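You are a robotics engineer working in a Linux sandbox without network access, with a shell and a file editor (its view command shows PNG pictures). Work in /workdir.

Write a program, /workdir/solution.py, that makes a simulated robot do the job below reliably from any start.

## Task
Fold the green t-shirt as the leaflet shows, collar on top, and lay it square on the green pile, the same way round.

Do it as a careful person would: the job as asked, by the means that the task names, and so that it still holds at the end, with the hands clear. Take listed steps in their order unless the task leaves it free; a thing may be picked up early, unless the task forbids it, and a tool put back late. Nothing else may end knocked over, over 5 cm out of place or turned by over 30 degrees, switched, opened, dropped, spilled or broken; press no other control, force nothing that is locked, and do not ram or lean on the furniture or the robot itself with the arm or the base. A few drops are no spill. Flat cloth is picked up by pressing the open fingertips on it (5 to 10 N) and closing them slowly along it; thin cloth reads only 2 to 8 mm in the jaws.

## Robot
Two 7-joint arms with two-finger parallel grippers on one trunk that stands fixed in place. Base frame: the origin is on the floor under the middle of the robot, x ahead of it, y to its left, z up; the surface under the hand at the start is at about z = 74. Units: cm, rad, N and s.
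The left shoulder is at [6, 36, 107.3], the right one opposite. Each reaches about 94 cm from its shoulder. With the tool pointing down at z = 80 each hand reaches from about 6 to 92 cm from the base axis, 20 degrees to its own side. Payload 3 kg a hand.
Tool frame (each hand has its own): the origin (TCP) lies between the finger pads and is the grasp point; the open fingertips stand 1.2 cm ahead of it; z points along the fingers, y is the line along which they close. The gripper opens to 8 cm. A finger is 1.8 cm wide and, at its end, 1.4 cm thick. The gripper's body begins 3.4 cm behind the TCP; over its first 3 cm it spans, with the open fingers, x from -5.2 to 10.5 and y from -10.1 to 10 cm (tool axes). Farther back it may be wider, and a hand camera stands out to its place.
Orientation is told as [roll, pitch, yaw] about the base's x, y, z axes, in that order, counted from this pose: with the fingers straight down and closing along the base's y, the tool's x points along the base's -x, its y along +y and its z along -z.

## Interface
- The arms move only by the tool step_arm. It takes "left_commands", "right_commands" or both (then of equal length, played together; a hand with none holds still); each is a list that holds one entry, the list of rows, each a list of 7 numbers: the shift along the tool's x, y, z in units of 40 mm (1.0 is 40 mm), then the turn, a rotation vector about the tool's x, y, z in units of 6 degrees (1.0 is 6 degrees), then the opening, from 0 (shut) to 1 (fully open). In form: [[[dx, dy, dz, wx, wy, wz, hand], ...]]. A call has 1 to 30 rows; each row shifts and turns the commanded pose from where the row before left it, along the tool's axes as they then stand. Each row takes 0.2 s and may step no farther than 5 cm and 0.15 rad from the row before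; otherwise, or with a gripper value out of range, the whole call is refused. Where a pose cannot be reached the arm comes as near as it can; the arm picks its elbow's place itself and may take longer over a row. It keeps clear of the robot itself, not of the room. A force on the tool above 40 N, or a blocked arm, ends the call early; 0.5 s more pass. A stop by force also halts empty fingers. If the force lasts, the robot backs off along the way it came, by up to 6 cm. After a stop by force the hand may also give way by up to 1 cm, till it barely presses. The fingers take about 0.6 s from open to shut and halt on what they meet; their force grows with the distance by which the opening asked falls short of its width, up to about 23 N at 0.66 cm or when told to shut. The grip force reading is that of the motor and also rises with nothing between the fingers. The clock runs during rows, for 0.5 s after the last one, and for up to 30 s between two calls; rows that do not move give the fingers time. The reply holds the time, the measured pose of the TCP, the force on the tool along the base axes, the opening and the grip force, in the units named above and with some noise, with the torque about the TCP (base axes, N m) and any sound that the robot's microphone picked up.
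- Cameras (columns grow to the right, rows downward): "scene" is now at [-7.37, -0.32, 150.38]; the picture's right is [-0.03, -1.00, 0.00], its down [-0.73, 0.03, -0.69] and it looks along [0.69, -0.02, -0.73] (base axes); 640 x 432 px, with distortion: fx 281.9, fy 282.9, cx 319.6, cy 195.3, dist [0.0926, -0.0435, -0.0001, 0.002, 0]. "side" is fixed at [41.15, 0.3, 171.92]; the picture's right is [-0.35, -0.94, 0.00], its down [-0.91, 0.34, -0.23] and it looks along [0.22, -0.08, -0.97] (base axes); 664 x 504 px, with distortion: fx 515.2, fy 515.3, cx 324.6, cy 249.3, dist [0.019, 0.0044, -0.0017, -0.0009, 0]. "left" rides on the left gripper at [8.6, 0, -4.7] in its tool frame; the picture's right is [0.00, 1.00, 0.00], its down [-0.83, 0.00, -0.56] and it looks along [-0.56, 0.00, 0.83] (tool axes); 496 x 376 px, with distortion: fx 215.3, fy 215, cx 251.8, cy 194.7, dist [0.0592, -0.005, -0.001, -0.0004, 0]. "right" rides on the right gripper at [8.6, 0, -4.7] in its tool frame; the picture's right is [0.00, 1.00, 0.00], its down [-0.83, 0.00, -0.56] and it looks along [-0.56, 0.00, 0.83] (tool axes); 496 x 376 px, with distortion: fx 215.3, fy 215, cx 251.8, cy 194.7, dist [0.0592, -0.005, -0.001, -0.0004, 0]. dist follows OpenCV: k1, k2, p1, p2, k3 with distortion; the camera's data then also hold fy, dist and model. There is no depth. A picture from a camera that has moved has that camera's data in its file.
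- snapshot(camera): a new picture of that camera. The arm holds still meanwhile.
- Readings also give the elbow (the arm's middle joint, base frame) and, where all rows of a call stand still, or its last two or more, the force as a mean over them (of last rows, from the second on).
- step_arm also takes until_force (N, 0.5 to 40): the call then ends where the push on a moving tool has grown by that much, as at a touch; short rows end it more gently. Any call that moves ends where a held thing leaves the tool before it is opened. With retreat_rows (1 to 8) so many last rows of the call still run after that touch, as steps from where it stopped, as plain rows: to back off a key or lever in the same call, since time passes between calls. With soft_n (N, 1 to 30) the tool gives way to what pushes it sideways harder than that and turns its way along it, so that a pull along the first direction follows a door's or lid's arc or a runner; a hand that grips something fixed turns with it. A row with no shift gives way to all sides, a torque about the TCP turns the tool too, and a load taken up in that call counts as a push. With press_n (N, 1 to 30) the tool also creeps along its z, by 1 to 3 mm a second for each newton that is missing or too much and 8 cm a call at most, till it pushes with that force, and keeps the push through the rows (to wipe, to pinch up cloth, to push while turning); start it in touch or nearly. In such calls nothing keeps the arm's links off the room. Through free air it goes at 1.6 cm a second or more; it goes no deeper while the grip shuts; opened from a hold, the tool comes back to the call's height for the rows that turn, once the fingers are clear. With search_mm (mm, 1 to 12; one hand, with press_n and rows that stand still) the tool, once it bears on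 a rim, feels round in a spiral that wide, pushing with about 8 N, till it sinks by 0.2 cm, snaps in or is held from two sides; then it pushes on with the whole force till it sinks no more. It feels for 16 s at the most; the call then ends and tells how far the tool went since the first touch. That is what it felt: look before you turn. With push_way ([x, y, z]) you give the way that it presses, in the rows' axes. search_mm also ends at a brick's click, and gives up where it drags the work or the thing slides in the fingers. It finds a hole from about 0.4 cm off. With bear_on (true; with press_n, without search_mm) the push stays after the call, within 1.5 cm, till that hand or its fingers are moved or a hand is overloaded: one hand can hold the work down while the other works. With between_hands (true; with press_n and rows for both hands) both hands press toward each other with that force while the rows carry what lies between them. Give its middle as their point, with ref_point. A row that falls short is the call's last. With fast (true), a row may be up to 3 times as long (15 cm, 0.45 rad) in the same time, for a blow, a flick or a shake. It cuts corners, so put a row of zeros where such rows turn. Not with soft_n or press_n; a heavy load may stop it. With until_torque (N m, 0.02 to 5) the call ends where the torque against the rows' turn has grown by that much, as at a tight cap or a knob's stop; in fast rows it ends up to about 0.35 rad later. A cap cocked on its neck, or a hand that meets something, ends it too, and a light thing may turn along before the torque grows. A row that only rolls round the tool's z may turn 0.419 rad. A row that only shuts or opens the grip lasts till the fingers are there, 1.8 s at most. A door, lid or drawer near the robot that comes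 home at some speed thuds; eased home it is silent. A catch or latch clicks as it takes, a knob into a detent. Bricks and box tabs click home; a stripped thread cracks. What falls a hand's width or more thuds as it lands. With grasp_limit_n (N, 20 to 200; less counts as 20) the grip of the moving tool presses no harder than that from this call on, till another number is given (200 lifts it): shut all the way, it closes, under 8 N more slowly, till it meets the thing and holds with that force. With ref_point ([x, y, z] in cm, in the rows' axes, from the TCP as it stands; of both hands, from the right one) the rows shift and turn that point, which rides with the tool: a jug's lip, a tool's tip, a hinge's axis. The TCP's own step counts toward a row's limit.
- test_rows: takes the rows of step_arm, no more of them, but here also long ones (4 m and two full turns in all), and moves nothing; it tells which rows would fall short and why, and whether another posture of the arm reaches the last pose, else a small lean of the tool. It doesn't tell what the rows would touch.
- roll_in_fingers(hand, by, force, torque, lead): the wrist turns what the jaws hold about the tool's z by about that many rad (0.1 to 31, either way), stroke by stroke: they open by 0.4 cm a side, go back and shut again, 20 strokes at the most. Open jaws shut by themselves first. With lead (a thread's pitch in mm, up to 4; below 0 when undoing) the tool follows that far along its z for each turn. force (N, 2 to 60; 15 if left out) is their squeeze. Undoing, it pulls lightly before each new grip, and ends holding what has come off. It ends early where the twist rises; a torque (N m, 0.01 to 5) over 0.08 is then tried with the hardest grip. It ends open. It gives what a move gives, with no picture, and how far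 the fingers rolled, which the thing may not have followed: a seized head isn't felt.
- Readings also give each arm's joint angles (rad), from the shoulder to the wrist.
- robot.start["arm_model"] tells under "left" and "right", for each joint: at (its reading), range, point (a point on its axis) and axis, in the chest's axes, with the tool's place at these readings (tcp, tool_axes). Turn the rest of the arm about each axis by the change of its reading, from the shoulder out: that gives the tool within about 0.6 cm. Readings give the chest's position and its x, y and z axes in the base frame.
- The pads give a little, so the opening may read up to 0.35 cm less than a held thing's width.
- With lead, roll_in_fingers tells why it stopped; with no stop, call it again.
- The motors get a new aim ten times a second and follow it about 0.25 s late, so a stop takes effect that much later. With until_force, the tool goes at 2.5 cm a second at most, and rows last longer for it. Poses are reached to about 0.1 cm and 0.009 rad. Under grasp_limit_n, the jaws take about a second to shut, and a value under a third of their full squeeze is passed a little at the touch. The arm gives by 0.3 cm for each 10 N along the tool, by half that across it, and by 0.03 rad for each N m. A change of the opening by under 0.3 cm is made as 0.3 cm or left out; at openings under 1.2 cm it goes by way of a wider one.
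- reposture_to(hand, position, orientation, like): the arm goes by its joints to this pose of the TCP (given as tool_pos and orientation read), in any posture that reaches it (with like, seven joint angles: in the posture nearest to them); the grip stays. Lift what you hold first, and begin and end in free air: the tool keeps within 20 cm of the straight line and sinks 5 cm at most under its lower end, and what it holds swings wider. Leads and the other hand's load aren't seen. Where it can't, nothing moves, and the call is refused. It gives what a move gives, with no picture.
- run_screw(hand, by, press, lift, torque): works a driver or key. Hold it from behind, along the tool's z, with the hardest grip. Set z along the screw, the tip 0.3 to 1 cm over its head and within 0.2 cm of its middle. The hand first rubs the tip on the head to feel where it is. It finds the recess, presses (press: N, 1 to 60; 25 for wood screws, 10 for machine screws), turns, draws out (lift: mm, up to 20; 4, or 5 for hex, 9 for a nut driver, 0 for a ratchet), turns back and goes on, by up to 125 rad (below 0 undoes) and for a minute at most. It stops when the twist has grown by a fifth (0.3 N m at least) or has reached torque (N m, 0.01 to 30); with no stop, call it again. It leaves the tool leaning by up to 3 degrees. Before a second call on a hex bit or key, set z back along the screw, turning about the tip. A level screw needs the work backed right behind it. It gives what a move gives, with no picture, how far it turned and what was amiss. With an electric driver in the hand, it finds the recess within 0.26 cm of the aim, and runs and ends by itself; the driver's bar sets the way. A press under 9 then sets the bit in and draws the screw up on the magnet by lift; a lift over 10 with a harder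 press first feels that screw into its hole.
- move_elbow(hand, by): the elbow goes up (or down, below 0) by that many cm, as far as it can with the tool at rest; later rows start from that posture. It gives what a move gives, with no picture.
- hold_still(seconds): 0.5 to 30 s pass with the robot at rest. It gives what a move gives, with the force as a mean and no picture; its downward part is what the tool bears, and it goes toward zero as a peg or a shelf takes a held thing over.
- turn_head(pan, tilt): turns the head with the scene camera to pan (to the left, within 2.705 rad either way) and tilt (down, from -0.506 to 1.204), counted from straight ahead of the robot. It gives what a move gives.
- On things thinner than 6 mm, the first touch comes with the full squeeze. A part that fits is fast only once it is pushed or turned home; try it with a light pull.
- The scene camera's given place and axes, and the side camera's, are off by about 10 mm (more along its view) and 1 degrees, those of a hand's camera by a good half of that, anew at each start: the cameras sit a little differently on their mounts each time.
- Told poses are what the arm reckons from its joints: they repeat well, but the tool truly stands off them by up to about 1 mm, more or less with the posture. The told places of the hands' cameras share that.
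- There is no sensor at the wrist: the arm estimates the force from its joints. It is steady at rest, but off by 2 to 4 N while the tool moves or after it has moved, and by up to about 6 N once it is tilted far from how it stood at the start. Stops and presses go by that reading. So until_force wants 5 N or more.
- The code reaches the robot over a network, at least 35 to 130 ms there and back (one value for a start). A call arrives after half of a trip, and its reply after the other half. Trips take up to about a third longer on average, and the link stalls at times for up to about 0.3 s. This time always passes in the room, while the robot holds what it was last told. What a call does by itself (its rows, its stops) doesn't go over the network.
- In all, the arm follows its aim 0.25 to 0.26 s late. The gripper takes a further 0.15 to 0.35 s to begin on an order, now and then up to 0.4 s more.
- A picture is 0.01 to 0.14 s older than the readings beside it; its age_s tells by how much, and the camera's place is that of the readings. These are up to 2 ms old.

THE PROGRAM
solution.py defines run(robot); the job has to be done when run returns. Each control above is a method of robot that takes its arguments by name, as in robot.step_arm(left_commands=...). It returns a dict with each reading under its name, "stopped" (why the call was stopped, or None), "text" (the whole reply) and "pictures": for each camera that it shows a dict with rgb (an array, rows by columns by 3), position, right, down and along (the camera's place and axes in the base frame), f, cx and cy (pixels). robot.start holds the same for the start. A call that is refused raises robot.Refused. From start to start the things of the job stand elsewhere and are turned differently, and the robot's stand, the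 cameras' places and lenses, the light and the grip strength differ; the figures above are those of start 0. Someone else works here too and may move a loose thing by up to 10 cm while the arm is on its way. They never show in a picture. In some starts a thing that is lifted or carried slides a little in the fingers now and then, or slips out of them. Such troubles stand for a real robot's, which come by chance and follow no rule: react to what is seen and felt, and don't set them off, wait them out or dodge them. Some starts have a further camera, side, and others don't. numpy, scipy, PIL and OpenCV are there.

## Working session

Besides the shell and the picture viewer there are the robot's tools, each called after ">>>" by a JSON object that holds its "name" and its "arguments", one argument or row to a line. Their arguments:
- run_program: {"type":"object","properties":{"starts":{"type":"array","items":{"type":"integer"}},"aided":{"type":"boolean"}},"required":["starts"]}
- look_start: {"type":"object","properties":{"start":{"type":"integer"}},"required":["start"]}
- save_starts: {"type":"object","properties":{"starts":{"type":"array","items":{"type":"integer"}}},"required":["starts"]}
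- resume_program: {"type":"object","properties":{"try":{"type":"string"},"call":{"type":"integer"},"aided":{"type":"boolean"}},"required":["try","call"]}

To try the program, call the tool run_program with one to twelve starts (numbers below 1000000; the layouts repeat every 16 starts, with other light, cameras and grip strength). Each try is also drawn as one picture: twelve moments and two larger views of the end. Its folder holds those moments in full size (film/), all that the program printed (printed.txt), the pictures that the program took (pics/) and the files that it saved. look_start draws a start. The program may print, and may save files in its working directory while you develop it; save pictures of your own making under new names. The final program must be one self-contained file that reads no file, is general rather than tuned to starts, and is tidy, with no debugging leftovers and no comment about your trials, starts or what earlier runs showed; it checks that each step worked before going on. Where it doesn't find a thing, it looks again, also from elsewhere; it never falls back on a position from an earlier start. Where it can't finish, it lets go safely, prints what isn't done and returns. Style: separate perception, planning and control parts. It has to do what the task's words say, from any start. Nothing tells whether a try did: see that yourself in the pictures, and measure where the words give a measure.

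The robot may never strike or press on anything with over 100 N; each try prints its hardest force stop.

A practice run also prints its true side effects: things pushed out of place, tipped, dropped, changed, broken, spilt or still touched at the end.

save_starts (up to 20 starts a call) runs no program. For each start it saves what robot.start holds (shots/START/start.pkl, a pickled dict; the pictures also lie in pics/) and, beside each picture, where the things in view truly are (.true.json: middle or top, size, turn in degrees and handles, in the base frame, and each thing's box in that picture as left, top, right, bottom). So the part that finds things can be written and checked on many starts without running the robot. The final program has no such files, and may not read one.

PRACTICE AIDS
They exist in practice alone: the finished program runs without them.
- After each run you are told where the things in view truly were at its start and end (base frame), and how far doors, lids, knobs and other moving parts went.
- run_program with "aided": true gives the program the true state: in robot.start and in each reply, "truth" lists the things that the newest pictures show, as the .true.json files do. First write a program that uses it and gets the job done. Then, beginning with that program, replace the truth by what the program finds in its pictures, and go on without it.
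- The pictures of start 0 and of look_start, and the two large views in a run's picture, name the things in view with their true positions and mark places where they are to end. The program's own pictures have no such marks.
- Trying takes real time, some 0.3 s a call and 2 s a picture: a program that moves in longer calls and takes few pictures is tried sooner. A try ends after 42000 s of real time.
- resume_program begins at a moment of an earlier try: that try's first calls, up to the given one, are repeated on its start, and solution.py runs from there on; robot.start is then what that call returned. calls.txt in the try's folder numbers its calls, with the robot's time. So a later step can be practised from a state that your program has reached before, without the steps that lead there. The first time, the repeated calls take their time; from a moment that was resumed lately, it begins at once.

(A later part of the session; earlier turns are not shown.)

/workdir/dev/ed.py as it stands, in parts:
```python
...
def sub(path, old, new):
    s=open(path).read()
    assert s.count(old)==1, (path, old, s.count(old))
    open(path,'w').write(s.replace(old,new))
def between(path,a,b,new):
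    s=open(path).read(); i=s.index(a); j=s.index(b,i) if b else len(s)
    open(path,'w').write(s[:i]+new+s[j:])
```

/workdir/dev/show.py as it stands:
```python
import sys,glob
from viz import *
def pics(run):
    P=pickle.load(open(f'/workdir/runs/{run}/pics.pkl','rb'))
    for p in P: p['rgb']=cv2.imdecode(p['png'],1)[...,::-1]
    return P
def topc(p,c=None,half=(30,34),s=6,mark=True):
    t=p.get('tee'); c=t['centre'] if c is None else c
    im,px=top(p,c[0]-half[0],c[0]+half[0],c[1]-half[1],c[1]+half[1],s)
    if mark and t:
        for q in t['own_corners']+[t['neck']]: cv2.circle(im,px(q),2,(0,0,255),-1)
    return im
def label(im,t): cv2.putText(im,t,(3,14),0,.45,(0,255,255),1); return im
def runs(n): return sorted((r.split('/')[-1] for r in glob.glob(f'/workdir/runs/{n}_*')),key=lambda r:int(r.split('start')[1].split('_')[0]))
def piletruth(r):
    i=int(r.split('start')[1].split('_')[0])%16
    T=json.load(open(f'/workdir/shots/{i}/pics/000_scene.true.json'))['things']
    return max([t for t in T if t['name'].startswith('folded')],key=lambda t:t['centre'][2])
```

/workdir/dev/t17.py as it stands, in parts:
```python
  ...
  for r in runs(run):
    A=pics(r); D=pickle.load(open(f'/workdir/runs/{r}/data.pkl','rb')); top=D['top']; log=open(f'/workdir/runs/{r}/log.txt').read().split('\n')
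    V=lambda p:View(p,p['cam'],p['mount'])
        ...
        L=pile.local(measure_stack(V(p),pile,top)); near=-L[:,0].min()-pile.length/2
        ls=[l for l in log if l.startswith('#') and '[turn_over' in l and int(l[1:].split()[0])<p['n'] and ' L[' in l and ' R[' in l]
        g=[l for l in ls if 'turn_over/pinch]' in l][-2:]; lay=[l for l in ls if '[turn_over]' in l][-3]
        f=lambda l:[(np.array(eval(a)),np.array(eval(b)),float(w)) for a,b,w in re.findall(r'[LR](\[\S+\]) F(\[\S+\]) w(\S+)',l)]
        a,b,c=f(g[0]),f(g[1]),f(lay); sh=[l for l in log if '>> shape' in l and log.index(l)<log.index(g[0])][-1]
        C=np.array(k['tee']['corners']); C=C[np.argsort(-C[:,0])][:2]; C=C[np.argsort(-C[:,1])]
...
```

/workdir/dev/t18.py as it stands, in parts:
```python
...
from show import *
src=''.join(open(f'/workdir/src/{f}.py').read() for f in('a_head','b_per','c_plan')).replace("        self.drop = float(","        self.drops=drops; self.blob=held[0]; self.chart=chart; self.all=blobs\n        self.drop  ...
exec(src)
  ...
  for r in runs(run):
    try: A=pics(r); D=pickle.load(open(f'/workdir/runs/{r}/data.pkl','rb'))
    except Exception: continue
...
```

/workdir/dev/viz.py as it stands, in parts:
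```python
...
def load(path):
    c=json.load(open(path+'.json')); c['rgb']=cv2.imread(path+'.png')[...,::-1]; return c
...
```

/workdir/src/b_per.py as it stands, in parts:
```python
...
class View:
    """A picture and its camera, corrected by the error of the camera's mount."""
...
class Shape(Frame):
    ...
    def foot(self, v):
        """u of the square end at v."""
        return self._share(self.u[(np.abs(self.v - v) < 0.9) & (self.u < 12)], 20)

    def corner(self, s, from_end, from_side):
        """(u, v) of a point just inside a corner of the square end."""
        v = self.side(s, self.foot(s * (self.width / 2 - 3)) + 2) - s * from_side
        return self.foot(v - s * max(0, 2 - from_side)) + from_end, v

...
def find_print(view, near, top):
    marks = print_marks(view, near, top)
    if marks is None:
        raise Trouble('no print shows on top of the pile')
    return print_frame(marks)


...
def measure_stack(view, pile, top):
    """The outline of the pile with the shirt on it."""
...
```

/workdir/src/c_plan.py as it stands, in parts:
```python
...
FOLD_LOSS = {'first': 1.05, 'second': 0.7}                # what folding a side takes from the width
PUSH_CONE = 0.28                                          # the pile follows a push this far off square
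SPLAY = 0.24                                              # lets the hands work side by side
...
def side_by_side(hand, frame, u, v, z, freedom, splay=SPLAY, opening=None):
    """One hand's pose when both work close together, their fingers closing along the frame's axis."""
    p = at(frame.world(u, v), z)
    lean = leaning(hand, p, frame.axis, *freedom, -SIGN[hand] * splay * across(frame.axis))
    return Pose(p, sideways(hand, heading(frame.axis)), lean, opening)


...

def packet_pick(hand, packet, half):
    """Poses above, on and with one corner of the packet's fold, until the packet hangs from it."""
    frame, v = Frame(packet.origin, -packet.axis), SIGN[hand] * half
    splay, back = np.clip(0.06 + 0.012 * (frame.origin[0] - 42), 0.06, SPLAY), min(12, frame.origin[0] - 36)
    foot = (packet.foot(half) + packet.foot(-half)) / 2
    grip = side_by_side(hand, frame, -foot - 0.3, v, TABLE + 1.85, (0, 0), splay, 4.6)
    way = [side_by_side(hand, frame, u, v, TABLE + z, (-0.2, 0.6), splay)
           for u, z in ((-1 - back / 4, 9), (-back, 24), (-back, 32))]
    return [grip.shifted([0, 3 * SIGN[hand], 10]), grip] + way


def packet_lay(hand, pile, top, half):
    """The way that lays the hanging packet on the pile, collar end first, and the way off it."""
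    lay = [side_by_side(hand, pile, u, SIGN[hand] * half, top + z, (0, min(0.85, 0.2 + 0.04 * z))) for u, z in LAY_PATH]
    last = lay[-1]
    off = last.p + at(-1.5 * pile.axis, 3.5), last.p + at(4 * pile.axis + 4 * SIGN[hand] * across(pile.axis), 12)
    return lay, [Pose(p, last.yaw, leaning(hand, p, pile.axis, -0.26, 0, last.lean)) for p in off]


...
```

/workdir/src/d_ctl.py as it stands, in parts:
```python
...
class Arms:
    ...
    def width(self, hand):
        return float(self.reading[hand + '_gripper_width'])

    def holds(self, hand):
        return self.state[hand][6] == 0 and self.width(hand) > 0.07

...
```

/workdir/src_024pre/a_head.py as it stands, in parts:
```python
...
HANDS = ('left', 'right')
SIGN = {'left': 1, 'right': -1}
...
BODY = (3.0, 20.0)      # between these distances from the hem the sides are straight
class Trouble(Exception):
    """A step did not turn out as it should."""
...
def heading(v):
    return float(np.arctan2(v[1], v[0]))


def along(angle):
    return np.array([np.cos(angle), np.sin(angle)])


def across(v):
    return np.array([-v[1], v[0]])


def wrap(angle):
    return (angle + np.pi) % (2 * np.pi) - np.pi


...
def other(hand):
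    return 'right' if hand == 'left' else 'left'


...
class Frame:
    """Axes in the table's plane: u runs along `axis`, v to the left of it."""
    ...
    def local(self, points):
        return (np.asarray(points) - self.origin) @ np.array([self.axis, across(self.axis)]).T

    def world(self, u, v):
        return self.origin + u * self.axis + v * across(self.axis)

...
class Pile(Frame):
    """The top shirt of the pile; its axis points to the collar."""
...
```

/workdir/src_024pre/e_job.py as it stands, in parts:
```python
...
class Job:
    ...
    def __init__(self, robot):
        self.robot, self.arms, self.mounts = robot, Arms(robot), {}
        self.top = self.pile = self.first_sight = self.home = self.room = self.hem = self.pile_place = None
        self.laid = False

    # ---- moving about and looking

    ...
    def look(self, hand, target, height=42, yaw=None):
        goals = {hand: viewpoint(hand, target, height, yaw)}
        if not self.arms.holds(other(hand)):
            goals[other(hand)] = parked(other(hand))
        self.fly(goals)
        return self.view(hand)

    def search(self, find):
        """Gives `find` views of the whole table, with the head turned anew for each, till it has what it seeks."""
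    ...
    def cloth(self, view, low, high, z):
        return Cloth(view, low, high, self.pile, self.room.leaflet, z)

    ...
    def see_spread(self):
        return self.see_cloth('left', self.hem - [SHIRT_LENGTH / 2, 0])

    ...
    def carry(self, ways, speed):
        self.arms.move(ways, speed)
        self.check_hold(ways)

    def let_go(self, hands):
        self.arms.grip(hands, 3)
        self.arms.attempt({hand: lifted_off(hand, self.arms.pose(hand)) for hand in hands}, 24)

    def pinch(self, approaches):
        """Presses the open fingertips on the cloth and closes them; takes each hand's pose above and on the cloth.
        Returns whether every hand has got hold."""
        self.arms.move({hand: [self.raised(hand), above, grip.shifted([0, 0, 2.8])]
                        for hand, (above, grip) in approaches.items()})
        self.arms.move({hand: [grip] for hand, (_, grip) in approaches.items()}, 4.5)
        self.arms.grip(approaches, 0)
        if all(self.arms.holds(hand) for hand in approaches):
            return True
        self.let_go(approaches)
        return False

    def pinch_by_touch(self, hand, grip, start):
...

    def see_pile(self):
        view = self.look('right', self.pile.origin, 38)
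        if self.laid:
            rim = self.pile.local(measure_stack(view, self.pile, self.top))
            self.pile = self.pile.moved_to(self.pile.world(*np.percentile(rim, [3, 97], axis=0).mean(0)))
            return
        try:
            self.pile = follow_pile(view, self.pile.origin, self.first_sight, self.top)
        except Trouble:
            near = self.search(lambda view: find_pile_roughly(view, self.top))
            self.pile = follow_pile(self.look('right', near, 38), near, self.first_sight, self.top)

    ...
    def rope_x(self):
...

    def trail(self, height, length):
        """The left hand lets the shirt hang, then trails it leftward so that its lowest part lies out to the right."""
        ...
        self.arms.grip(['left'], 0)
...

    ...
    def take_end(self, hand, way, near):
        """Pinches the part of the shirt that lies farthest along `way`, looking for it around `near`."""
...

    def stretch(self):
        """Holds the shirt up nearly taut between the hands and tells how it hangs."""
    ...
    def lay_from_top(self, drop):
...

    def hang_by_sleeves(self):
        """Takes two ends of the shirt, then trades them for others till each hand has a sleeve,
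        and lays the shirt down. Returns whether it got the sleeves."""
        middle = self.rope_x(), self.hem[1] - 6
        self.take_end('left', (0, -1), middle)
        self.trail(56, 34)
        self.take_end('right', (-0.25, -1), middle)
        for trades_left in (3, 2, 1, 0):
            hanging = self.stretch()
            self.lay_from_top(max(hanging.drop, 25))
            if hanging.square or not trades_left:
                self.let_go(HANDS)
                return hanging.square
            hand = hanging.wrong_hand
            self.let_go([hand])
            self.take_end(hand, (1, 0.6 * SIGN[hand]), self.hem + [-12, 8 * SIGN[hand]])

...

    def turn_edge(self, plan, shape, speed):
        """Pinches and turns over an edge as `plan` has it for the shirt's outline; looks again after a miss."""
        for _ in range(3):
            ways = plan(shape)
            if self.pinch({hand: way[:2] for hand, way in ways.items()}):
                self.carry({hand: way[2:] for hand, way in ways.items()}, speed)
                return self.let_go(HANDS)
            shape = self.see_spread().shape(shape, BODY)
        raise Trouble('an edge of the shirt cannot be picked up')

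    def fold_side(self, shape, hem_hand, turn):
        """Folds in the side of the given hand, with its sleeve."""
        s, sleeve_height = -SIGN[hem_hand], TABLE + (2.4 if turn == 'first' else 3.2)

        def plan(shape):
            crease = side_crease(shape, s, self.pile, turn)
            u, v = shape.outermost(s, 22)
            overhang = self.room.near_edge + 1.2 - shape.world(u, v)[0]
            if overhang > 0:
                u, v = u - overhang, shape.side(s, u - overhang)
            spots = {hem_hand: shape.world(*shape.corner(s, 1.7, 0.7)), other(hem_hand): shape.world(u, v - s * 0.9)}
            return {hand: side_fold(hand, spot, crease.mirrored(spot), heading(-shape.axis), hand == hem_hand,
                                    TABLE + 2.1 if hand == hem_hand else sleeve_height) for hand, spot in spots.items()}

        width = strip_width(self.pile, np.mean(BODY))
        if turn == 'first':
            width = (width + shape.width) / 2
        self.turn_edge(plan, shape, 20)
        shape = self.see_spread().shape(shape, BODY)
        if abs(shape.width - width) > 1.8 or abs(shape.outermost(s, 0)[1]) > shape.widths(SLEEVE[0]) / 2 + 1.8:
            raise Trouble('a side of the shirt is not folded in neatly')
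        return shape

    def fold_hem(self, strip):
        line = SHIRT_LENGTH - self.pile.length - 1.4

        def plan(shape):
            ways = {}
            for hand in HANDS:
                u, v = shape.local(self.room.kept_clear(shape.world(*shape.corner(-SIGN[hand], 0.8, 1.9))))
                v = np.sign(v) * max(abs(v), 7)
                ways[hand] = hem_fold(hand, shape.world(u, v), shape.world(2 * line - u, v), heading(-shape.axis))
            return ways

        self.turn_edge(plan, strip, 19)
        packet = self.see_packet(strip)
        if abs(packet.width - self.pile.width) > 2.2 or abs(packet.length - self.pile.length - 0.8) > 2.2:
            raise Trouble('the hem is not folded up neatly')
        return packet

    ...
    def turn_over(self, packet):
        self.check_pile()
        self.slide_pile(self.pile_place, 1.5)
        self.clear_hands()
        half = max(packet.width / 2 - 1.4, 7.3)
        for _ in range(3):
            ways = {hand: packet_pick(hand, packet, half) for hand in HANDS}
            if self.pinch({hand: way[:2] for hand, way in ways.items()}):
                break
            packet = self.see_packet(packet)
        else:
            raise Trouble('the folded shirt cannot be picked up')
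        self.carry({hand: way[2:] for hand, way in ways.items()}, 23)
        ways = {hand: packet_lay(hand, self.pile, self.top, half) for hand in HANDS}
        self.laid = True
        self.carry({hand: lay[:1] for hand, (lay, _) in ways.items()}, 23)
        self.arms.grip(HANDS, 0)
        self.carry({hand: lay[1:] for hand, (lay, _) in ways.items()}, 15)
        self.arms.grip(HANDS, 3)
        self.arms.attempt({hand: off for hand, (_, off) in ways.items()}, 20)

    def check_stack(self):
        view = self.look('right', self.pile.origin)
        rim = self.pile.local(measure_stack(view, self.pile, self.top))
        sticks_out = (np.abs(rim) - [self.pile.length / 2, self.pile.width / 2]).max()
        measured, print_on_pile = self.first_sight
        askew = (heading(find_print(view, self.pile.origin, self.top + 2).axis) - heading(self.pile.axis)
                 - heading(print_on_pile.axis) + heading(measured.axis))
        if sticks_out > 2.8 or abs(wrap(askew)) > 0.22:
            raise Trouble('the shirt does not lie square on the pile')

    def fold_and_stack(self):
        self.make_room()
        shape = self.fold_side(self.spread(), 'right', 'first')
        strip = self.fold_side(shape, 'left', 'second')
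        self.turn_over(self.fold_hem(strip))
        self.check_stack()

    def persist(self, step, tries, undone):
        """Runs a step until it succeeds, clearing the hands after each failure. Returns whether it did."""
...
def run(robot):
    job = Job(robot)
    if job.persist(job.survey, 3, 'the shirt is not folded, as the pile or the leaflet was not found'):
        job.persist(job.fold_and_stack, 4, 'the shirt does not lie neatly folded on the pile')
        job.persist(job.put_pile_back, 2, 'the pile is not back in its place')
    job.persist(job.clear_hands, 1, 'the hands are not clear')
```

View /tmp/a.png

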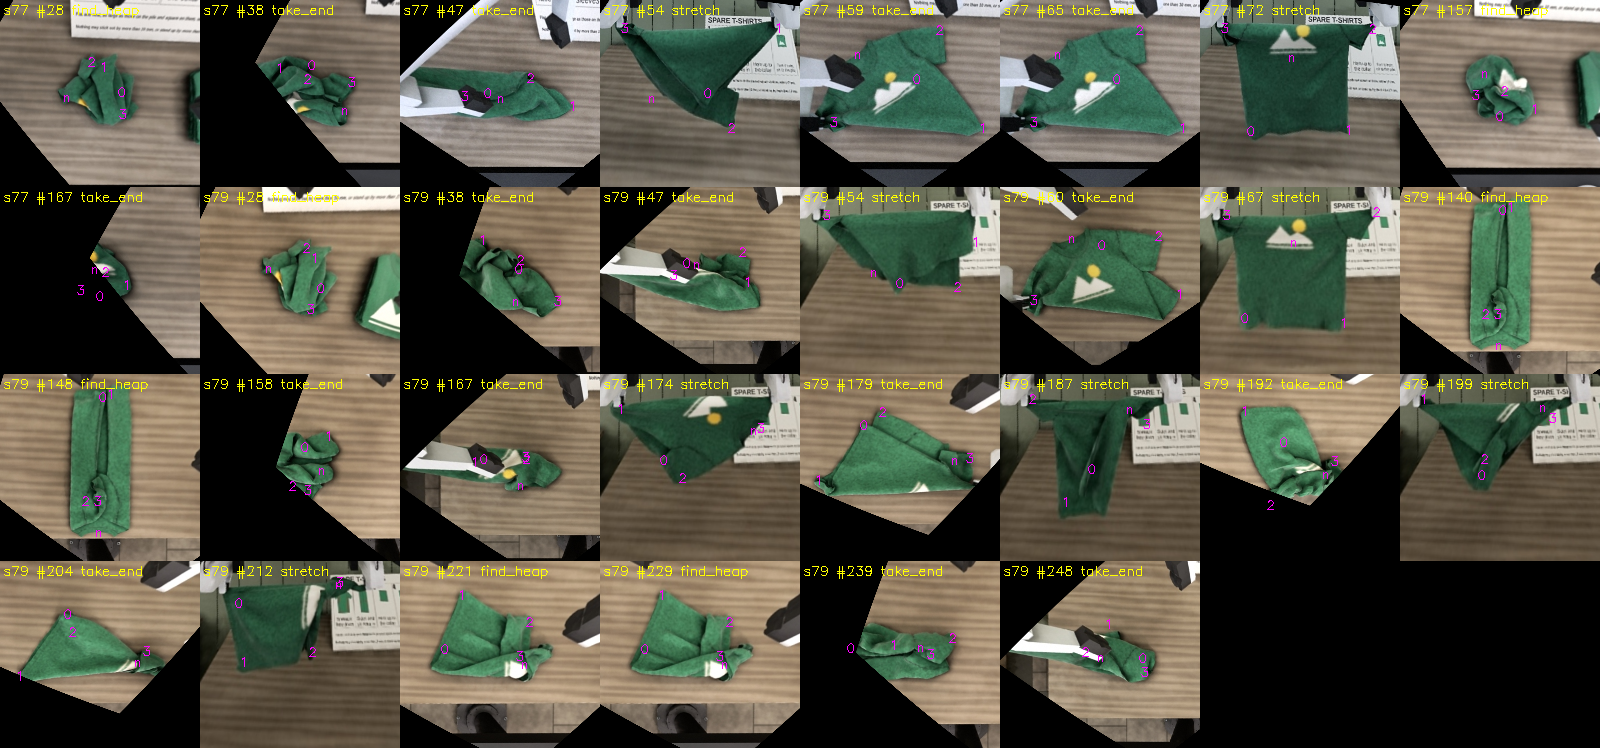

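```bash
cd /workdir/dev; cat > t19.py <<'EOF'
import re,sys,collections
from show import runs
S=collections.defaultdict(list)
for run in sys.argv[1:]:
  for r in runs(run):
    L=[l for l in open(f'../runs/{r}/log.txt') if l.startswith('#')]; prev=None
    for i,l in enumerate(L):
        m=re.search(r'\[(\S*pinch)\]',l)
        if not m or ' L[' not in l or ' R[' not in l: continue
        f=lambda l:[(eval(a),eval(b),float(w)) for a,b,w in re.findall(r'[LR](\[\S+\]) F(\[\S+\]) w(\S+)',l)]
        v=f(l)
        if v[0][2]>2 : continue
        k=m[1].split('/')[-3] if 'turn_edge' in m[1] else m[1].split('/')[-2]
        b=f(L[i-1])
        for h,x,y,o in zip('LR',v,b,v[::-1]):
            kk=k
            if k=='fold_side': kk+='_hem' if x[0][0]>o[0][0] else '_sleeve'
            S[kk,h].append((x[2],y[1][2],r[1:3]+':'+r[9:]))
for k,v in sorted(S.items()):
    w=sorted(x[0] for x in v)
    print(k,len(v),'w pct',[w[int(p*(len(w)-1))] for p in(.1,.5,.9)],'Fz med',sorted(x[1] for x in v)[len(v)//2],'miss',[(x[2],x[1]) for x in v if x[0]<.07])
EOF
python3 t19.py 020 021 022 023 024; python3 t16.py 022 | cut -c1-62;  python3 t16.py 024 | cut -c1-3,58-150
```

```text
('fold_hem', 'L') 66 w pct [0.18, 0.29, 0.33] Fz med 5.5 miss [('20:6', 5.6), ('21:4', 5.3), ('22:31', 4.1), ('24:79', 4.1), ('24:79', 5.3), ('24:79', 4.4)]
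('fold_hem', 'R') 66 w pct [0.21, 0.28, 0.34] Fz med 5.2 miss []
('fold_side_hem', 'L') 61 w pct [0.22, 0.25, 0.29] Fz med 4.5 miss []
('fold_side_hem', 'R') 65 w pct [0.18, 0.24, 0.26] Fz med 4.9 miss [('24:74', 4.5), ('24:74', 7.1), ('24:74', 7.7)]
('fold_side_sleeve', 'L') 65 w pct [0.22, 0.31, 0.41] Fz med 6.9 miss []
('fold_side_sleeve', 'R') 61 w pct [0.25, 0.34, 0.44] Fz med 6.8 miss []
('lay_from_hem', 'L') 89 w pct [0.19, 0.22, 0.27] Fz med 4.7 miss []
('lay_from_hem', 'R') 89 w pct [0.18, 0.21, 0.28] Fz med 5.5 miss [('21:15', 6.5)]
('turn_over', 'L') 58 w pct [0.4, 0.64, 0.75] Fz med 5.3 miss [('24:78', 3.4)]
('turn_over', 'R') 58 w pct [0.53, 0.66, 0.75] Fz med 5.5 miss []
18 out [ 0.8  1.6  1.2  0.6] print -11.0 [-2.3 -1.1] true [[-1
20 out [ 1.8  1.3  0.8  1.0] print  -6.2 [-2.4 -0.8] true [[-1
22 out [ 1.0  1.3  1.4  0.6] print  -9.2 [-2.1 -0.3] true [[-1
23 out [ 0.9  1.4 -0.4  0.5] print  -8.3 [-3.6 -1.3] true [[-1
24 out [ 1.2  1.1  1.1  0.1] print -13.3 [-3.0 -0.7] true [[-1
28 out [ 0.9  0.9  0.6  0.6] print  -7.0 [-2.3 -1.7] true [[-1
31 out [ 0.5  1.8  1.3  1.8] print  -8.3 [-1.3 -1.0] true [[-1
32 out [ 0.6  1.8  1.1 -0.2] print  -8.0 [-2.0 -1.2] true [[-1
35 out [ 1.5 -0.3  0.6  0.9] print  -9.8 [-2.1 -0.8] true [[-1
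37 out [ 1.4  2.2  0.6 -0.1] print -10.7 [-2.5 -3.0] true [[-1
41 out [ 1.3  1.6  0.6  0.7] print  -3.7 [-2.7 -1.0] true [[-1
45 out [ 1.1  0.3  1.8  1.5] print  -4.7 [-2.1  0.0] true [[-1
64  [[-10.8, -7.8], [10.1, -10.3], [11.8, 8.5], [-10.5, 8.4]] moved [ 0.0  0.0]
66  [[-10.5, -8.4], [9.4, -9.9], [11.2, 6.8], [-11.1, 8.1]] moved [ 0.0  0.0]
67  [[-10.9, -8.2], [8.6, -11.6], [12.5, 7.3], [-9.8, 9.3]] moved [ 0.0  0.0]
68  [[-11.4, -8.4], [9.3, -9.2], [8.9, 8.7], [-11.1, 8.8]] moved [ 0.0  0.0]
71  [[-11.3, -7.2], [9.4, -7.7], [10.7, 8.7], [-10.4, 9.1]] moved [ 0.0  0.0]
73  [[-10.6, -8.7], [8.6, -9.3], [9.4, 7.8], [-10.9, 8.4]] moved [ 0.0  0.0]
74  [[-10.8, -8.4], [9.7, -11.2], [10.4, 8.5], [-10.7, 7.7]] moved [ 0.0  0.0]
75  [[-10.6, -8.0], [10.5, -9.5], [11.1, 8.2], [-10.5, 9.0]] moved [ 0.0  0.0]
77  [[-9.7, -9.1], [10.5, -11.6], [12.4, 11.8], [-9.1, 8.4]] moved [ 0.0  0.0]
78  [[-11.7, -7.6], [11.5, -10.4], [11.1, 12.0], [-8.8, 7.7]] moved [ 0.0  0.0]
81  [[-11.1, -8.7], [7.7, -9.8], [9.7, 9.7], [-11.8, 8.1]] moved [ 0.0  0.0]Traceback (most recent call last):
  File "/workdir/dev/t16.py", line 25, in <module>
    cv2.imwrite('/tmp/a.png',grid(ims,6))
                             ~~~~^^^^^^^
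  File "/workdir/dev/viz.py", line 18, in grid
    h=max(i.shape[0] for i in ims); w=max(i.shape[1] for i in ims)
ValueError: max() iterable argument is empty
```

```bash
cd /workdir/dev; cat > t20.py <<'EOF'
import sys,pickle,re
from show import *
exec(''.join(open(f'/workdir/src/{f}.py').read() for f in('a_head','b_per','c_plan')))
np.set_printoptions(precision=2,suppress=True,floatmode='fixed',sign=' ',linewidth=170)
R=[]
for run in sys.argv[1:]:
  for r in runs(run):
    A=pics(r); D=pickle.load(open(f'/workdir/runs/{r}/data.pkl','rb')); top=D['top']; log=open(f'/workdir/runs/{r}/log.txt').read().split('\n')
    V=lambda p:View(p,p['cam'],p['mount'])
    for i,p in enumerate(A):
        if not p['tag'].endswith('check_stack'): continue
        q=[x for x in A[:i] if x['tag'].endswith('see_pile')][-1]; k=[x for x in A[:i] if x['tag'].endswith('see_packet')][-1]
        top_=lambda q:max([x for x in q['truth'] if x['name'].startswith('folded')],key=lambda x:x['centre'][2])
        t=top_(q); pile=Pile(t['centre'][:2],along(np.radians(t['yaw']+90)),22.9,18.9)
        ls=[l for l in log if l.startswith('#') and '[turn_over' in l and int(l[1:].split()[0])<p['n'] and ' L[' in l and ' R[' in l]
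        g=[l for l in ls if 'turn_over/pinch]' in l][-1]; lay=[l for l in ls if '[turn_over]' in l][-3]
        f=lambda l:[(np.array(eval(a)),np.array(eval(b)),float(w)) for a,b,w in re.findall(r'[LR](\[\S+\]) F(\[\S+\]) w(\S+)',l)]
        b,c=f(g),f(lay); sh=[l for l in log if '>> shape' in l and log.index(l)<log.index(g)][-1]
        sk=float(re.search(r'sk(\S+)',sh)[1])
        hf=Frame((b[0][0]+b[1][0])[:2]/2,across(b[0][0][:2]-b[1][0][:2]))   # u toward collar; after flip v -> -v
        pc=hf.local(np.array(k['tee']['corners'])[:,:2]); pfar=-pc[pc[:,0]>10,1].mean(); pnear=-pc[pc[:,0]<10,1].mean(); pn=-hf.local(k['tee']['neck'][:2])[1]
        lf=Frame((c[0][0]+c[1][0])[:2]/2,-across(c[0][0][:2]-c[1][0][:2]))
        C=pile.local(np.array(p['tee']['corners'])[:,:2]); far=C[C[:,0]>0,1].mean(); near=C[C[:,0]<0,1].mean(); neck=pile.local(p['tee']['neck'][:2])[1]
        pr=find_print(V(q),pile.origin,top); 
        try: pr2=find_print(V(p),pile.origin,top+2)
        except Trouble: continue
        row=[far,near,neck,np.degrees(wrap(heading(pr2.axis)-heading(pr.axis))),pile.local(pr2.origin)[1]-pile.local(pr.origin)[1],pfar,pnear,pn,sk*10,c[0][2]-c[1][2],heading(pile.axis),np.degrees(wrap(heading(lf.axis)-heading(pile.axis))),pile.local(lf.origin)[1]]
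        R.append(row); print(r[1:3],r[9:].ljust(2),np.array(row))
R=np.array(R); print('      far near neck dAng dPrint pfar pnear pneck sk dw head layang layv'); print('mean ',R.mean(0)); print('std  ',R.std(0)); print(np.corrcoef(R.T)[:5])
EOF
python3 t20.py 022 023 024
```

```text
22 18 [-1.28  0.12 -2.37 -4.82 -0.60 -0.53  0.04 -1.65 -0.50 -0.35  0.05 -2.24  0.23]
22 20 [-0.15  0.16 -1.36 -0.38 -0.32 -0.47  0.05 -1.60 -0.80 -0.05 -0.37 -1.76  0.07]
22 22 [-0.36  0.36 -0.89 -2.78  0.42 -0.64  0.46 -0.61 -0.70 -0.02 -0.02  0.21 -0.21]
22 23 [-0.37 -0.80 -1.44 -2.30 -0.73  0.90  0.04 -1.70 -0.40 -0.19  0.19 -0.77 -0.05]
22 24 [ 0.22  0.07 -2.57 -6.74 -0.10  0.16  0.59 -1.92 -0.80 -0.15 -0.28 -1.19 -0.04]
22 28 [-0.13 -0.05 -1.69 -0.64 -1.22  0.27 -0.09 -1.84 -0.40 -0.09  0.30  0.19  0.08]
22 31 [-0.50 -0.16 -1.83 -2.51 -0.53 -0.34 -0.27 -1.23 -0.50 -0.32 -0.24  0.06  0.21]
22 32 [-0.99 -0.17 -1.40 -1.66 -0.66 -0.66  0.21 -0.48 -0.60 -0.24  0.45  0.74 -0.23]
22 35 [-0.49  0.29 -0.88 -4.10 -0.34 -0.01  0.14 -1.32 -0.60 -0.11 -0.37 -0.51  0.14]
22 37 [-1.71 -0.35 -3.09 -4.64 -2.38 -1.08 -0.20 -1.79 -0.50 -0.21  0.05 -0.01 -0.16]
22 41 [ 1.19 -0.19 -0.54  2.49 -0.43  0.92 -0.12 -0.73 -0.70 -0.13 -0.24  0.06 -0.01]
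22 45 [ 1.00 -0.37  1.34  1.99  0.62 -0.83  0.16  0.05 -0.60 -0.12  0.10  0.64 -0.24]
23 26 [ 0.02 -0.12 -0.53 -3.92 -0.38  0.11  0.01 -0.23 -0.40 -0.07  0.21 -1.00  0.05]
23 27 [-1.00  0.13 -1.58 -2.73 -0.75  0.24 -0.10  0.05  0.20 -0.07 -0.35 -1.29  0.14]
23 33 [-1.55  0.10  0.70 -1.69  0.65 -0.47 -0.25  0.94 -0.10 -0.05  0.00 -0.39  0.00]
23 34 [-1.39 -0.08 -1.28 -3.79 -0.18 -0.10 -0.25  0.80  0.10 -0.11  0.03 -2.00  0.08]
23 36 [-1.73  0.08 -2.33 -7.97 -0.56 -0.72 -0.29 -0.51 -0.40 -0.22 -0.37 -0.80  0.17]
23 36 [-0.98  0.25 -0.88 -2.66 -0.31 -0.23 -0.09  0.26  0.30  0.01 -0.37 -1.38  0.13]
23 38 [-0.47 -0.14 -0.21 -2.81  0.01 -0.17 -0.16  0.78  0.00  0.00 -0.02 -0.56 -0.11]
23 39 [-0.62 -0.25 -1.12 -2.37 -0.12 -0.04  0.06 -0.77 -0.40 -0.02  0.19 -0.70 -0.10]
23 47 [-1.01 -0.61 -1.40  0.08  0.16  0.79  0.04  0.89  0.40  0.11 -0.26  1.06 -0.07]
23 47 [ 0.24 -0.49  0.54 -1.25  0.06 -0.37 -0.11  0.09 -0.30  0.00 -0.26  0.59 -0.15]
23 48 [-0.79 -0.02 -1.14 -1.77 -1.30 -1.36 -0.37 -1.68 -0.10 -0.12  0.45  0.74 -0.11]
23 48 [ 0.29 -0.53  1.32  5.38  0.52 -0.35 -0.35  0.50 -0.30  0.03  0.45  1.26 -0.27]
23 53 [-0.33  0.52 -0.67  4.62  0.98 -0.70  0.15 -0.00 -0.30 -0.05  0.07  0.73  0.11]
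23 57 [-1.70 -0.39 -2.24 -4.84 -0.08 -1.31  0.08 -0.55 -0.30 -0.21 -0.24  0.15  0.04]
23 57 [ 1.18 -0.02 -1.51 -5.27 -0.72 -0.52 -0.14 -2.49 -0.10 -0.03 -0.24 -0.59  0.18]
24 64 [-0.90  0.34 -1.49 -3.74  0.32 -0.12  0.16 -0.20 -0.40 -0.18  0.45  0.05 -0.11]
24 66 [-1.53 -0.16 -0.19 -3.80 -0.19 -0.75 -0.31  0.38  0.10 -0.07  0.02 -0.61  0.31]
24 67 [ -2.13   0.54  -1.82 -10.52  -0.69  -1.20  -0.01  -0.66   0.00  -0.20  -0.35  -1.23   0.11]
24 68 [-0.26  0.20  0.30 -4.22  0.54 -1.31 -0.05  0.55 -0.40 -0.02 -0.38 -0.32  0.06]
24 71 [ 0.47  0.94  0.59 -0.39  0.94 -0.03  0.55 -0.44 -0.40 -0.08  0.21 -1.31  0.09]
24 73 [-0.75 -0.19 -1.62 -3.74 -0.27  0.63 -0.11 -1.18 -0.20 -0.09 -0.26  0.30 -0.19]
24 74 [-1.35 -0.35 -1.66 -4.51 -1.37  0.05 -0.18  0.22  0.60  0.19  0.19  0.09 -0.04]
24 75 [-0.65  0.52 -1.88 -2.83  0.12  0.70 -0.05 -0.81 -0.20  0.10 -0.35 -1.01  0.05]
24 77 [ 0.10 -0.33 -1.08 -0.04 -0.41 -0.34 -0.21  2.22  0.50 -0.33  0.09  0.46 -0.14]
24 78 [ 0.81  0.08 -4.81 -9.07 -1.55  0.36 -0.29 -1.78 -0.90 -0.45  0.54 -0.91  0.08]
24 81 [-0.04 -0.30  1.02 -2.18  1.10  0.14 -0.14  0.42 -0.20  0.00 -0.05  0.26 -0.09]
      far near neck dAng dPrint pfar pnear pneck sk dw head layang layv
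mean  [-0.52 -0.04 -1.10 -2.69 -0.26 -0.25 -0.04 -0.47 -0.27 -0.10 -0.03 -0.34  0.00]
std   [ 0.83  0.35  1.23  3.17  0.72  0.60  0.23  1.02  0.36  0.13  0.28  0.85  0.14]
[[ 1.00 -0.05  0.26  0.41  0.22  0.33  0.19 -0.16 -0.39  0.01  0.15  0.18 -0.20]
 [-0.05  1.00 -0.07 -0.20  0.23 -0.16  0.39 -0.13 -0.17 -0.02 -0.16 -0.44  0.42]
 [ 0.26 -0.07  1.00  0.63  0.72 -0.10  0.04  0.55  0.16  0.52  0.00  0.32 -0.28]
 [ 0.41 -0.20  0.63  1.00  0.45  0.15  0.03  0.34  0.03  0.34  0.22  0.52 -0.37]
 [ 0.22  0.23  0.72  0.45  1.00  0.02  0.38  0.50 -0.02  0.37 -0.14  0.14 -0.13]]
```

```bash
cd /workdir/dev; cp -r ../src ../src_024; cat > /tmp/e2.py <<'EOF'
import sys; sys.path.insert(0,'/workdir/dev')
from ed import *
sub(C,"""PUSH_CONE = 0.28 ""","""PACKET_INSET = {'left': 0.7, 'right': 0.3}                # the side that is folded last needs the deeper pinch
ALL_LAYERS = 0.42                                         # a pinch of the packet that reads less has missed some
PUSH_CONE = 0.28 """)
sub(C,"def packet_pick(hand, packet, half):","def packet_pick(hand, packet, half, deeper):")
sub(C,"""    foot = (packet.foot(half) + packet.foot(-half)) / 2
    grip = side_by_side(hand, frame, -foot - 0.3, v,""","""    inset = (packet.foot(half) + packet.foot(-half)) / 2 + PACKET_INSET[hand] + deeper
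    grip = side_by_side(hand, frame, -inset, v,""")
sub(E,'''    def pinch(self, approaches):
        """Presses the open fingertips on the cloth and closes them; takes each hand's pose above and on the cloth.
        Returns whether every hand has got hold."""''','''    def pinch(self, approaches, least=0.0):
        """Presses the open fingertips on the cloth and closes them; takes each hand's pose above and on the cloth.
        Returns whether every hand has got hold of cloth that is at least so thick."""''')
sub(E,"""        if all(self.arms.holds(hand) for hand in approaches):
            return True
        self.let_go(approaches)
        return False
""",'''        if all(self.arms.holds(hand) and self.arms.width(hand) > least for hand in approaches):
            return True
        self.let_go(approaches)
        return False

    def pinch_edge(self, plan, shape, look_again, thickness=0.0):
        """Pinches an edge as `plan` has it for the shirt's outline, and returns the rest of each hand's way.
        After a miss it looks again and pinches farther in."""
        for deeper, least in ((0.0, thickness), (0.6, 0.75 * thickness), (1.3, 0.0)):
            ways = plan(shape, deeper)
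            if self.pinch({hand: way[:2] for hand, way in ways.items()}, least):
                return {hand: way[2:] for hand, way in ways.items()}
            shape = look_again(shape)
        raise Trouble('an edge of the shirt cannot be picked up')
''')
between(E,"    def turn_edge(self","    def fold_side(",'''    def see_folding(self, guess):
        return self.see_spread().shape(guess, BODY)

    def turn_edge(self, plan, shape, speed):
        self.carry(self.pinch_edge(plan, shape, self.see_folding), speed)
        self.let_go(HANDS)

''')
sub(E,"""        def plan(shape):
            crease""","""        def plan(shape, deeper):
            crease""")
sub(E,"""            spots = {hem_hand: shape.world(*shape.corner(s, 1.7, 0.7)), other(hem_hand): shape.world(u, v - s * 0.9)}
""","""            spots = {hem_hand: shape.world(*shape.corner(s, 1.7 + 1.5 * deeper, 0.7 + deeper)),
                     other(hem_hand): shape.world(u, v - s * (0.9 + deeper / 2))}
""")
sub(E,"""        shape = self.see_spread().shape(shape, BODY)
        if abs(shape.width - width)""","""        shape = self.see_folding(shape)
        if abs(shape.width - width)""")
sub(E,"""        def plan(shape):
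            ways = {}""","""        def plan(shape, deeper):
            ways = {}""")
sub(E,"shape.corner(-SIGN[hand], 0.8, 1.9)","shape.corner(-SIGN[hand], 0.9 + deeper, 1.9)")
between(E,"        half = max(packet.width / 2 - 1.4, 7.3)\n","        ways = {hand: packet_lay(",'''        half = max(packet.width / 2 - 1.4, 7.3)

        def plan(shape, deeper):
            return {hand: packet_pick(hand, shape, half, deeper) for hand in HANDS}

        self.carry(self.pinch_edge(plan, packet, self.see_packet, ALL_LAYERS), 23)
''')
between(E,"    def check_stack(self):","    def fold_and_stack(",'''    def check_stack(self):
        """Looks at how the shirt lies on the pile; the first go is held to a closer measure than later ones."""
        view = self.look('right', self.pile.origin)
        rim = self.pile.local(measure_stack(view, self.pile, self.top))
        overhangs = np.array([rim.max(0), -rim.min(0)]) - [self.pile.length / 2, self.pile.width / 2]
        measured, print_on_pile = self.first_sight
        askew = wrap(heading(find_print(view, self.pile.origin, self.top + 2).axis) - heading(self.pile.axis)
                     - heading(print_on_pile.axis) + heading(measured.axis))
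        allowed, self.leeway = self.leeway, 1.15
        if max(overhangs.max() / 2.3, overhangs.sum(0).max() / 3.4, abs(askew) / 0.14) > allowed:
            raise Trouble('the shirt does not lie square on the pile')

''')
sub(E,"        self.laid = False\n\n    # ---- moving","        self.laid, self.leeway = False, 1.0\n\n    # ---- moving")
sub(E,"""        middle = self.rope_x(), self.hem[1] - 6
        self.take_end('left', (0, -1), middle)
        self.trail(56, 34)
        self.take_end('right', (-0.25, -1), middle)
        for trades_left in (3, 2, 1, 0):
            hanging = self.stretch()
            self.lay_from_top(max(hanging.drop, 25))
            if hanging.square or not trades_left:
                self.let_go(HANDS)
                return hanging.square
            hand = hanging.wrong_hand
            self.let_go([hand])
""","""        self.take_end('left', (0, -1), (self.rope_x(), self.hem[1] + 5))
        self.trail(56, 34)
        self.take_end('right', (-0.25, -1), (self.rope_x(), self.hem[1] - 6))
        traded = []
        while True:
            hanging = self.stretch()
            self.lay_from_top(max(hanging.drop, 25))
            if hanging.square or len(traded) == 3:
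                self.let_go(HANDS)
                return hanging.square
            hand = other(traded[0]) if traded == 2 * [hanging.wrong_hand] else hanging.wrong_hand
            traded.append(hand)
            self.let_go([hand])
""")
sub(E,"job.persist(job.fold_and_stack, 4,","job.persist(job.fold_and_stack, 6,")
EOF
python3 /tmp/e2.py; cd ..; awk 'length>120{print FILENAME": "FNR": "$0}' src/*.py; sed -n '/def fold_hem/,/def fold_and_stack/p' src/e_job.py; cat dev/v3.py
```

```text
    def fold_hem(self, strip):
        line = SHIRT_LENGTH - self.pile.length - 1.4

        def plan(shape, deeper):
            ways = {}
            for hand in HANDS:
                u, v = shape.local(self.room.kept_clear(shape.world(*shape.corner(-SIGN[hand], 0.9 + deeper, 1.9))))
                v = np.sign(v) * max(abs(v), 7)
                ways[hand] = hem_fold(hand, shape.world(u, v), shape.world(2 * line - u, v), heading(-shape.axis))
            return ways

        self.turn_edge(plan, strip, 19)
        packet = self.see_packet(strip)
        if abs(packet.width - self.pile.width) > 2.2 or abs(packet.length - self.pile.length - 0.8) > 2.2:
            raise Trouble('the hem is not folded up neatly')
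        return packet

    def see_packet(self, guess):
        """The folded shirt is thick, so it is looked at along its middle line."""
        return self.see_cloth('left', self.hem - [29 - HEM_DRAG, 0], 34, 2.0, 0.0).shape(guess, (2.5, 13))

    # ---- step 4: turning it over on to the pile

    def turn_over(self, packet):
        self.check_pile()
        self.slide_pile(self.pile_place, 1.5)
        self.clear_hands()
        half = max(packet.width / 2 - 1.4, 7.3)

        def plan(shape, deeper):
            return {hand: packet_pick(hand, shape, half, deeper) for hand in HANDS}

        self.carry(self.pinch_edge(plan, packet, self.see_packet, ALL_LAYERS), 23)
        ways = {hand: packet_lay(hand, self.pile, self.top, half) for hand in HANDS}
        self.laid = True
        self.carry({hand: lay[:1] for hand, (lay, _) in ways.items()}, 23)
        self.arms.grip(HANDS, 0)
        self.carry({hand: lay[1:] for hand, (lay, _) in ways.items()}, 15)
        self.arms.grip(HANDS, 3)
        self.arms.attempt({hand: off for hand, (_, off) in ways.items()}, 20)

    def check_stack(self):
        """Looks at how the shirt lies on the pile; the first go is held to a closer measure than later ones."""
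        view = self.look('right', self.pile.origin)
        rim = self.pile.local(measure_stack(view, self.pile, self.top))
        overhangs = np.array([rim.max(0), -rim.min(0)]) - [self.pile.length / 2, self.pile.width / 2]
        measured, print_on_pile = self.first_sight
        askew = wrap(heading(find_print(view, self.pile.origin, self.top + 2).axis) - heading(self.pile.axis)
                     - heading(print_on_pile.axis) + heading(measured.axis))
        allowed, self.leeway = self.leeway, 1.15
        if max(overhangs.max() / 2.3, overhangs.sum(0).max() / 3.4, abs(askew) / 0.14) > allowed:
            raise Trouble('the shirt does not lie square on the pile')

    def fold_and_stack(self):
PILES={0: [48.6, -24.8], 1: [66.6, -20.5], 2: [42.7, -4.1], 3: [59.6, -4.9], 4: [47.4, -2.2], 5: [35.5, -25.5], 6: [51.1, -32.0], 7: [50.5, -7.4], 8: [43.1, -35.2], 9: [48.3, -39.0], 10: [53.8, -17.2], 11: [36.9, -5.8], 12: [52.3, -27.9], 13: [42.4, -44.5], 14: [59.5, -1.1], 15: [53.7, -43.9]}
FAULT={0:('redo',),9:('redo',),4:('redo',),1:('fold_side/turn_edge',('left',),0),2:('fold_hem/turn_edge',('right',),0),3:('turn_over',('left',),1),
 5:('lay_from_hem',('right',),1),6:('lay_from_top',('left','right'),0),7:('stale',(3,-8)),10:('turn_over',('left','right'),2),11:('hang_by_sleeves/trail',('left',),1),15:('stale2',(-5,7))}
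def dev(S):
    job=Job(S)
    f=max([x for x in S.truth if x['name'].startswith('folded')],key=lambda x:x['centre'][2])['centre'][:2]
    k=min(PILES,key=lambda i:distance(PILES[i],f)); fault=FAULT.get(k,('none',)); S.say('FAULT',k,fault); n=[0]
    carry,check,draw=Job.carry,Job.check_stack,Job.draw_out
    def carry_(self,ways,speed):
        if len(fault)==3 and S.tag().replace('/carry_','').endswith(fault[0]):
            n[0]+=1
            if n[0]==fault[2]+1:
                half={h:w[:max(1,len(w)//2)] for h,w in ways.items()}
                self.arms.move(half,speed); self.arms.grip(fault[1],3); S.robot_wait=None; self.arms.grip(fault[1],3)
                raise Trouble('INJECTED slip')
        return carry(self,ways,speed)
    def check_stack(self):
        check(self)
        if fault[0]=='redo' and not n[0]:
            n[0]=1; raise Trouble('INJECTED redo')
    def draw_out(self):
        if fault[0]=='stale2' and not n[0]:
            n[0]=1; self.pile=self.pile.moved_to(self.pile.origin+fault[1]); self.home=self.home+fault[1]
        return draw(self)
    Job.carry,Job.check_stack,Job.draw_out=carry_,check_stack,draw_out
    if job.persist(job.survey,2,'survey'):
        if fault[0]=='stale':
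            job.pile=job.pile.moved_to(job.pile.origin+fault[1]); job.home=job.pile.origin
        job.persist(job.fold_and_stack,3,'fold')
        job.persist(job.put_pile_back,1,'back')
        job.look('right',job.pile.origin,42)
```

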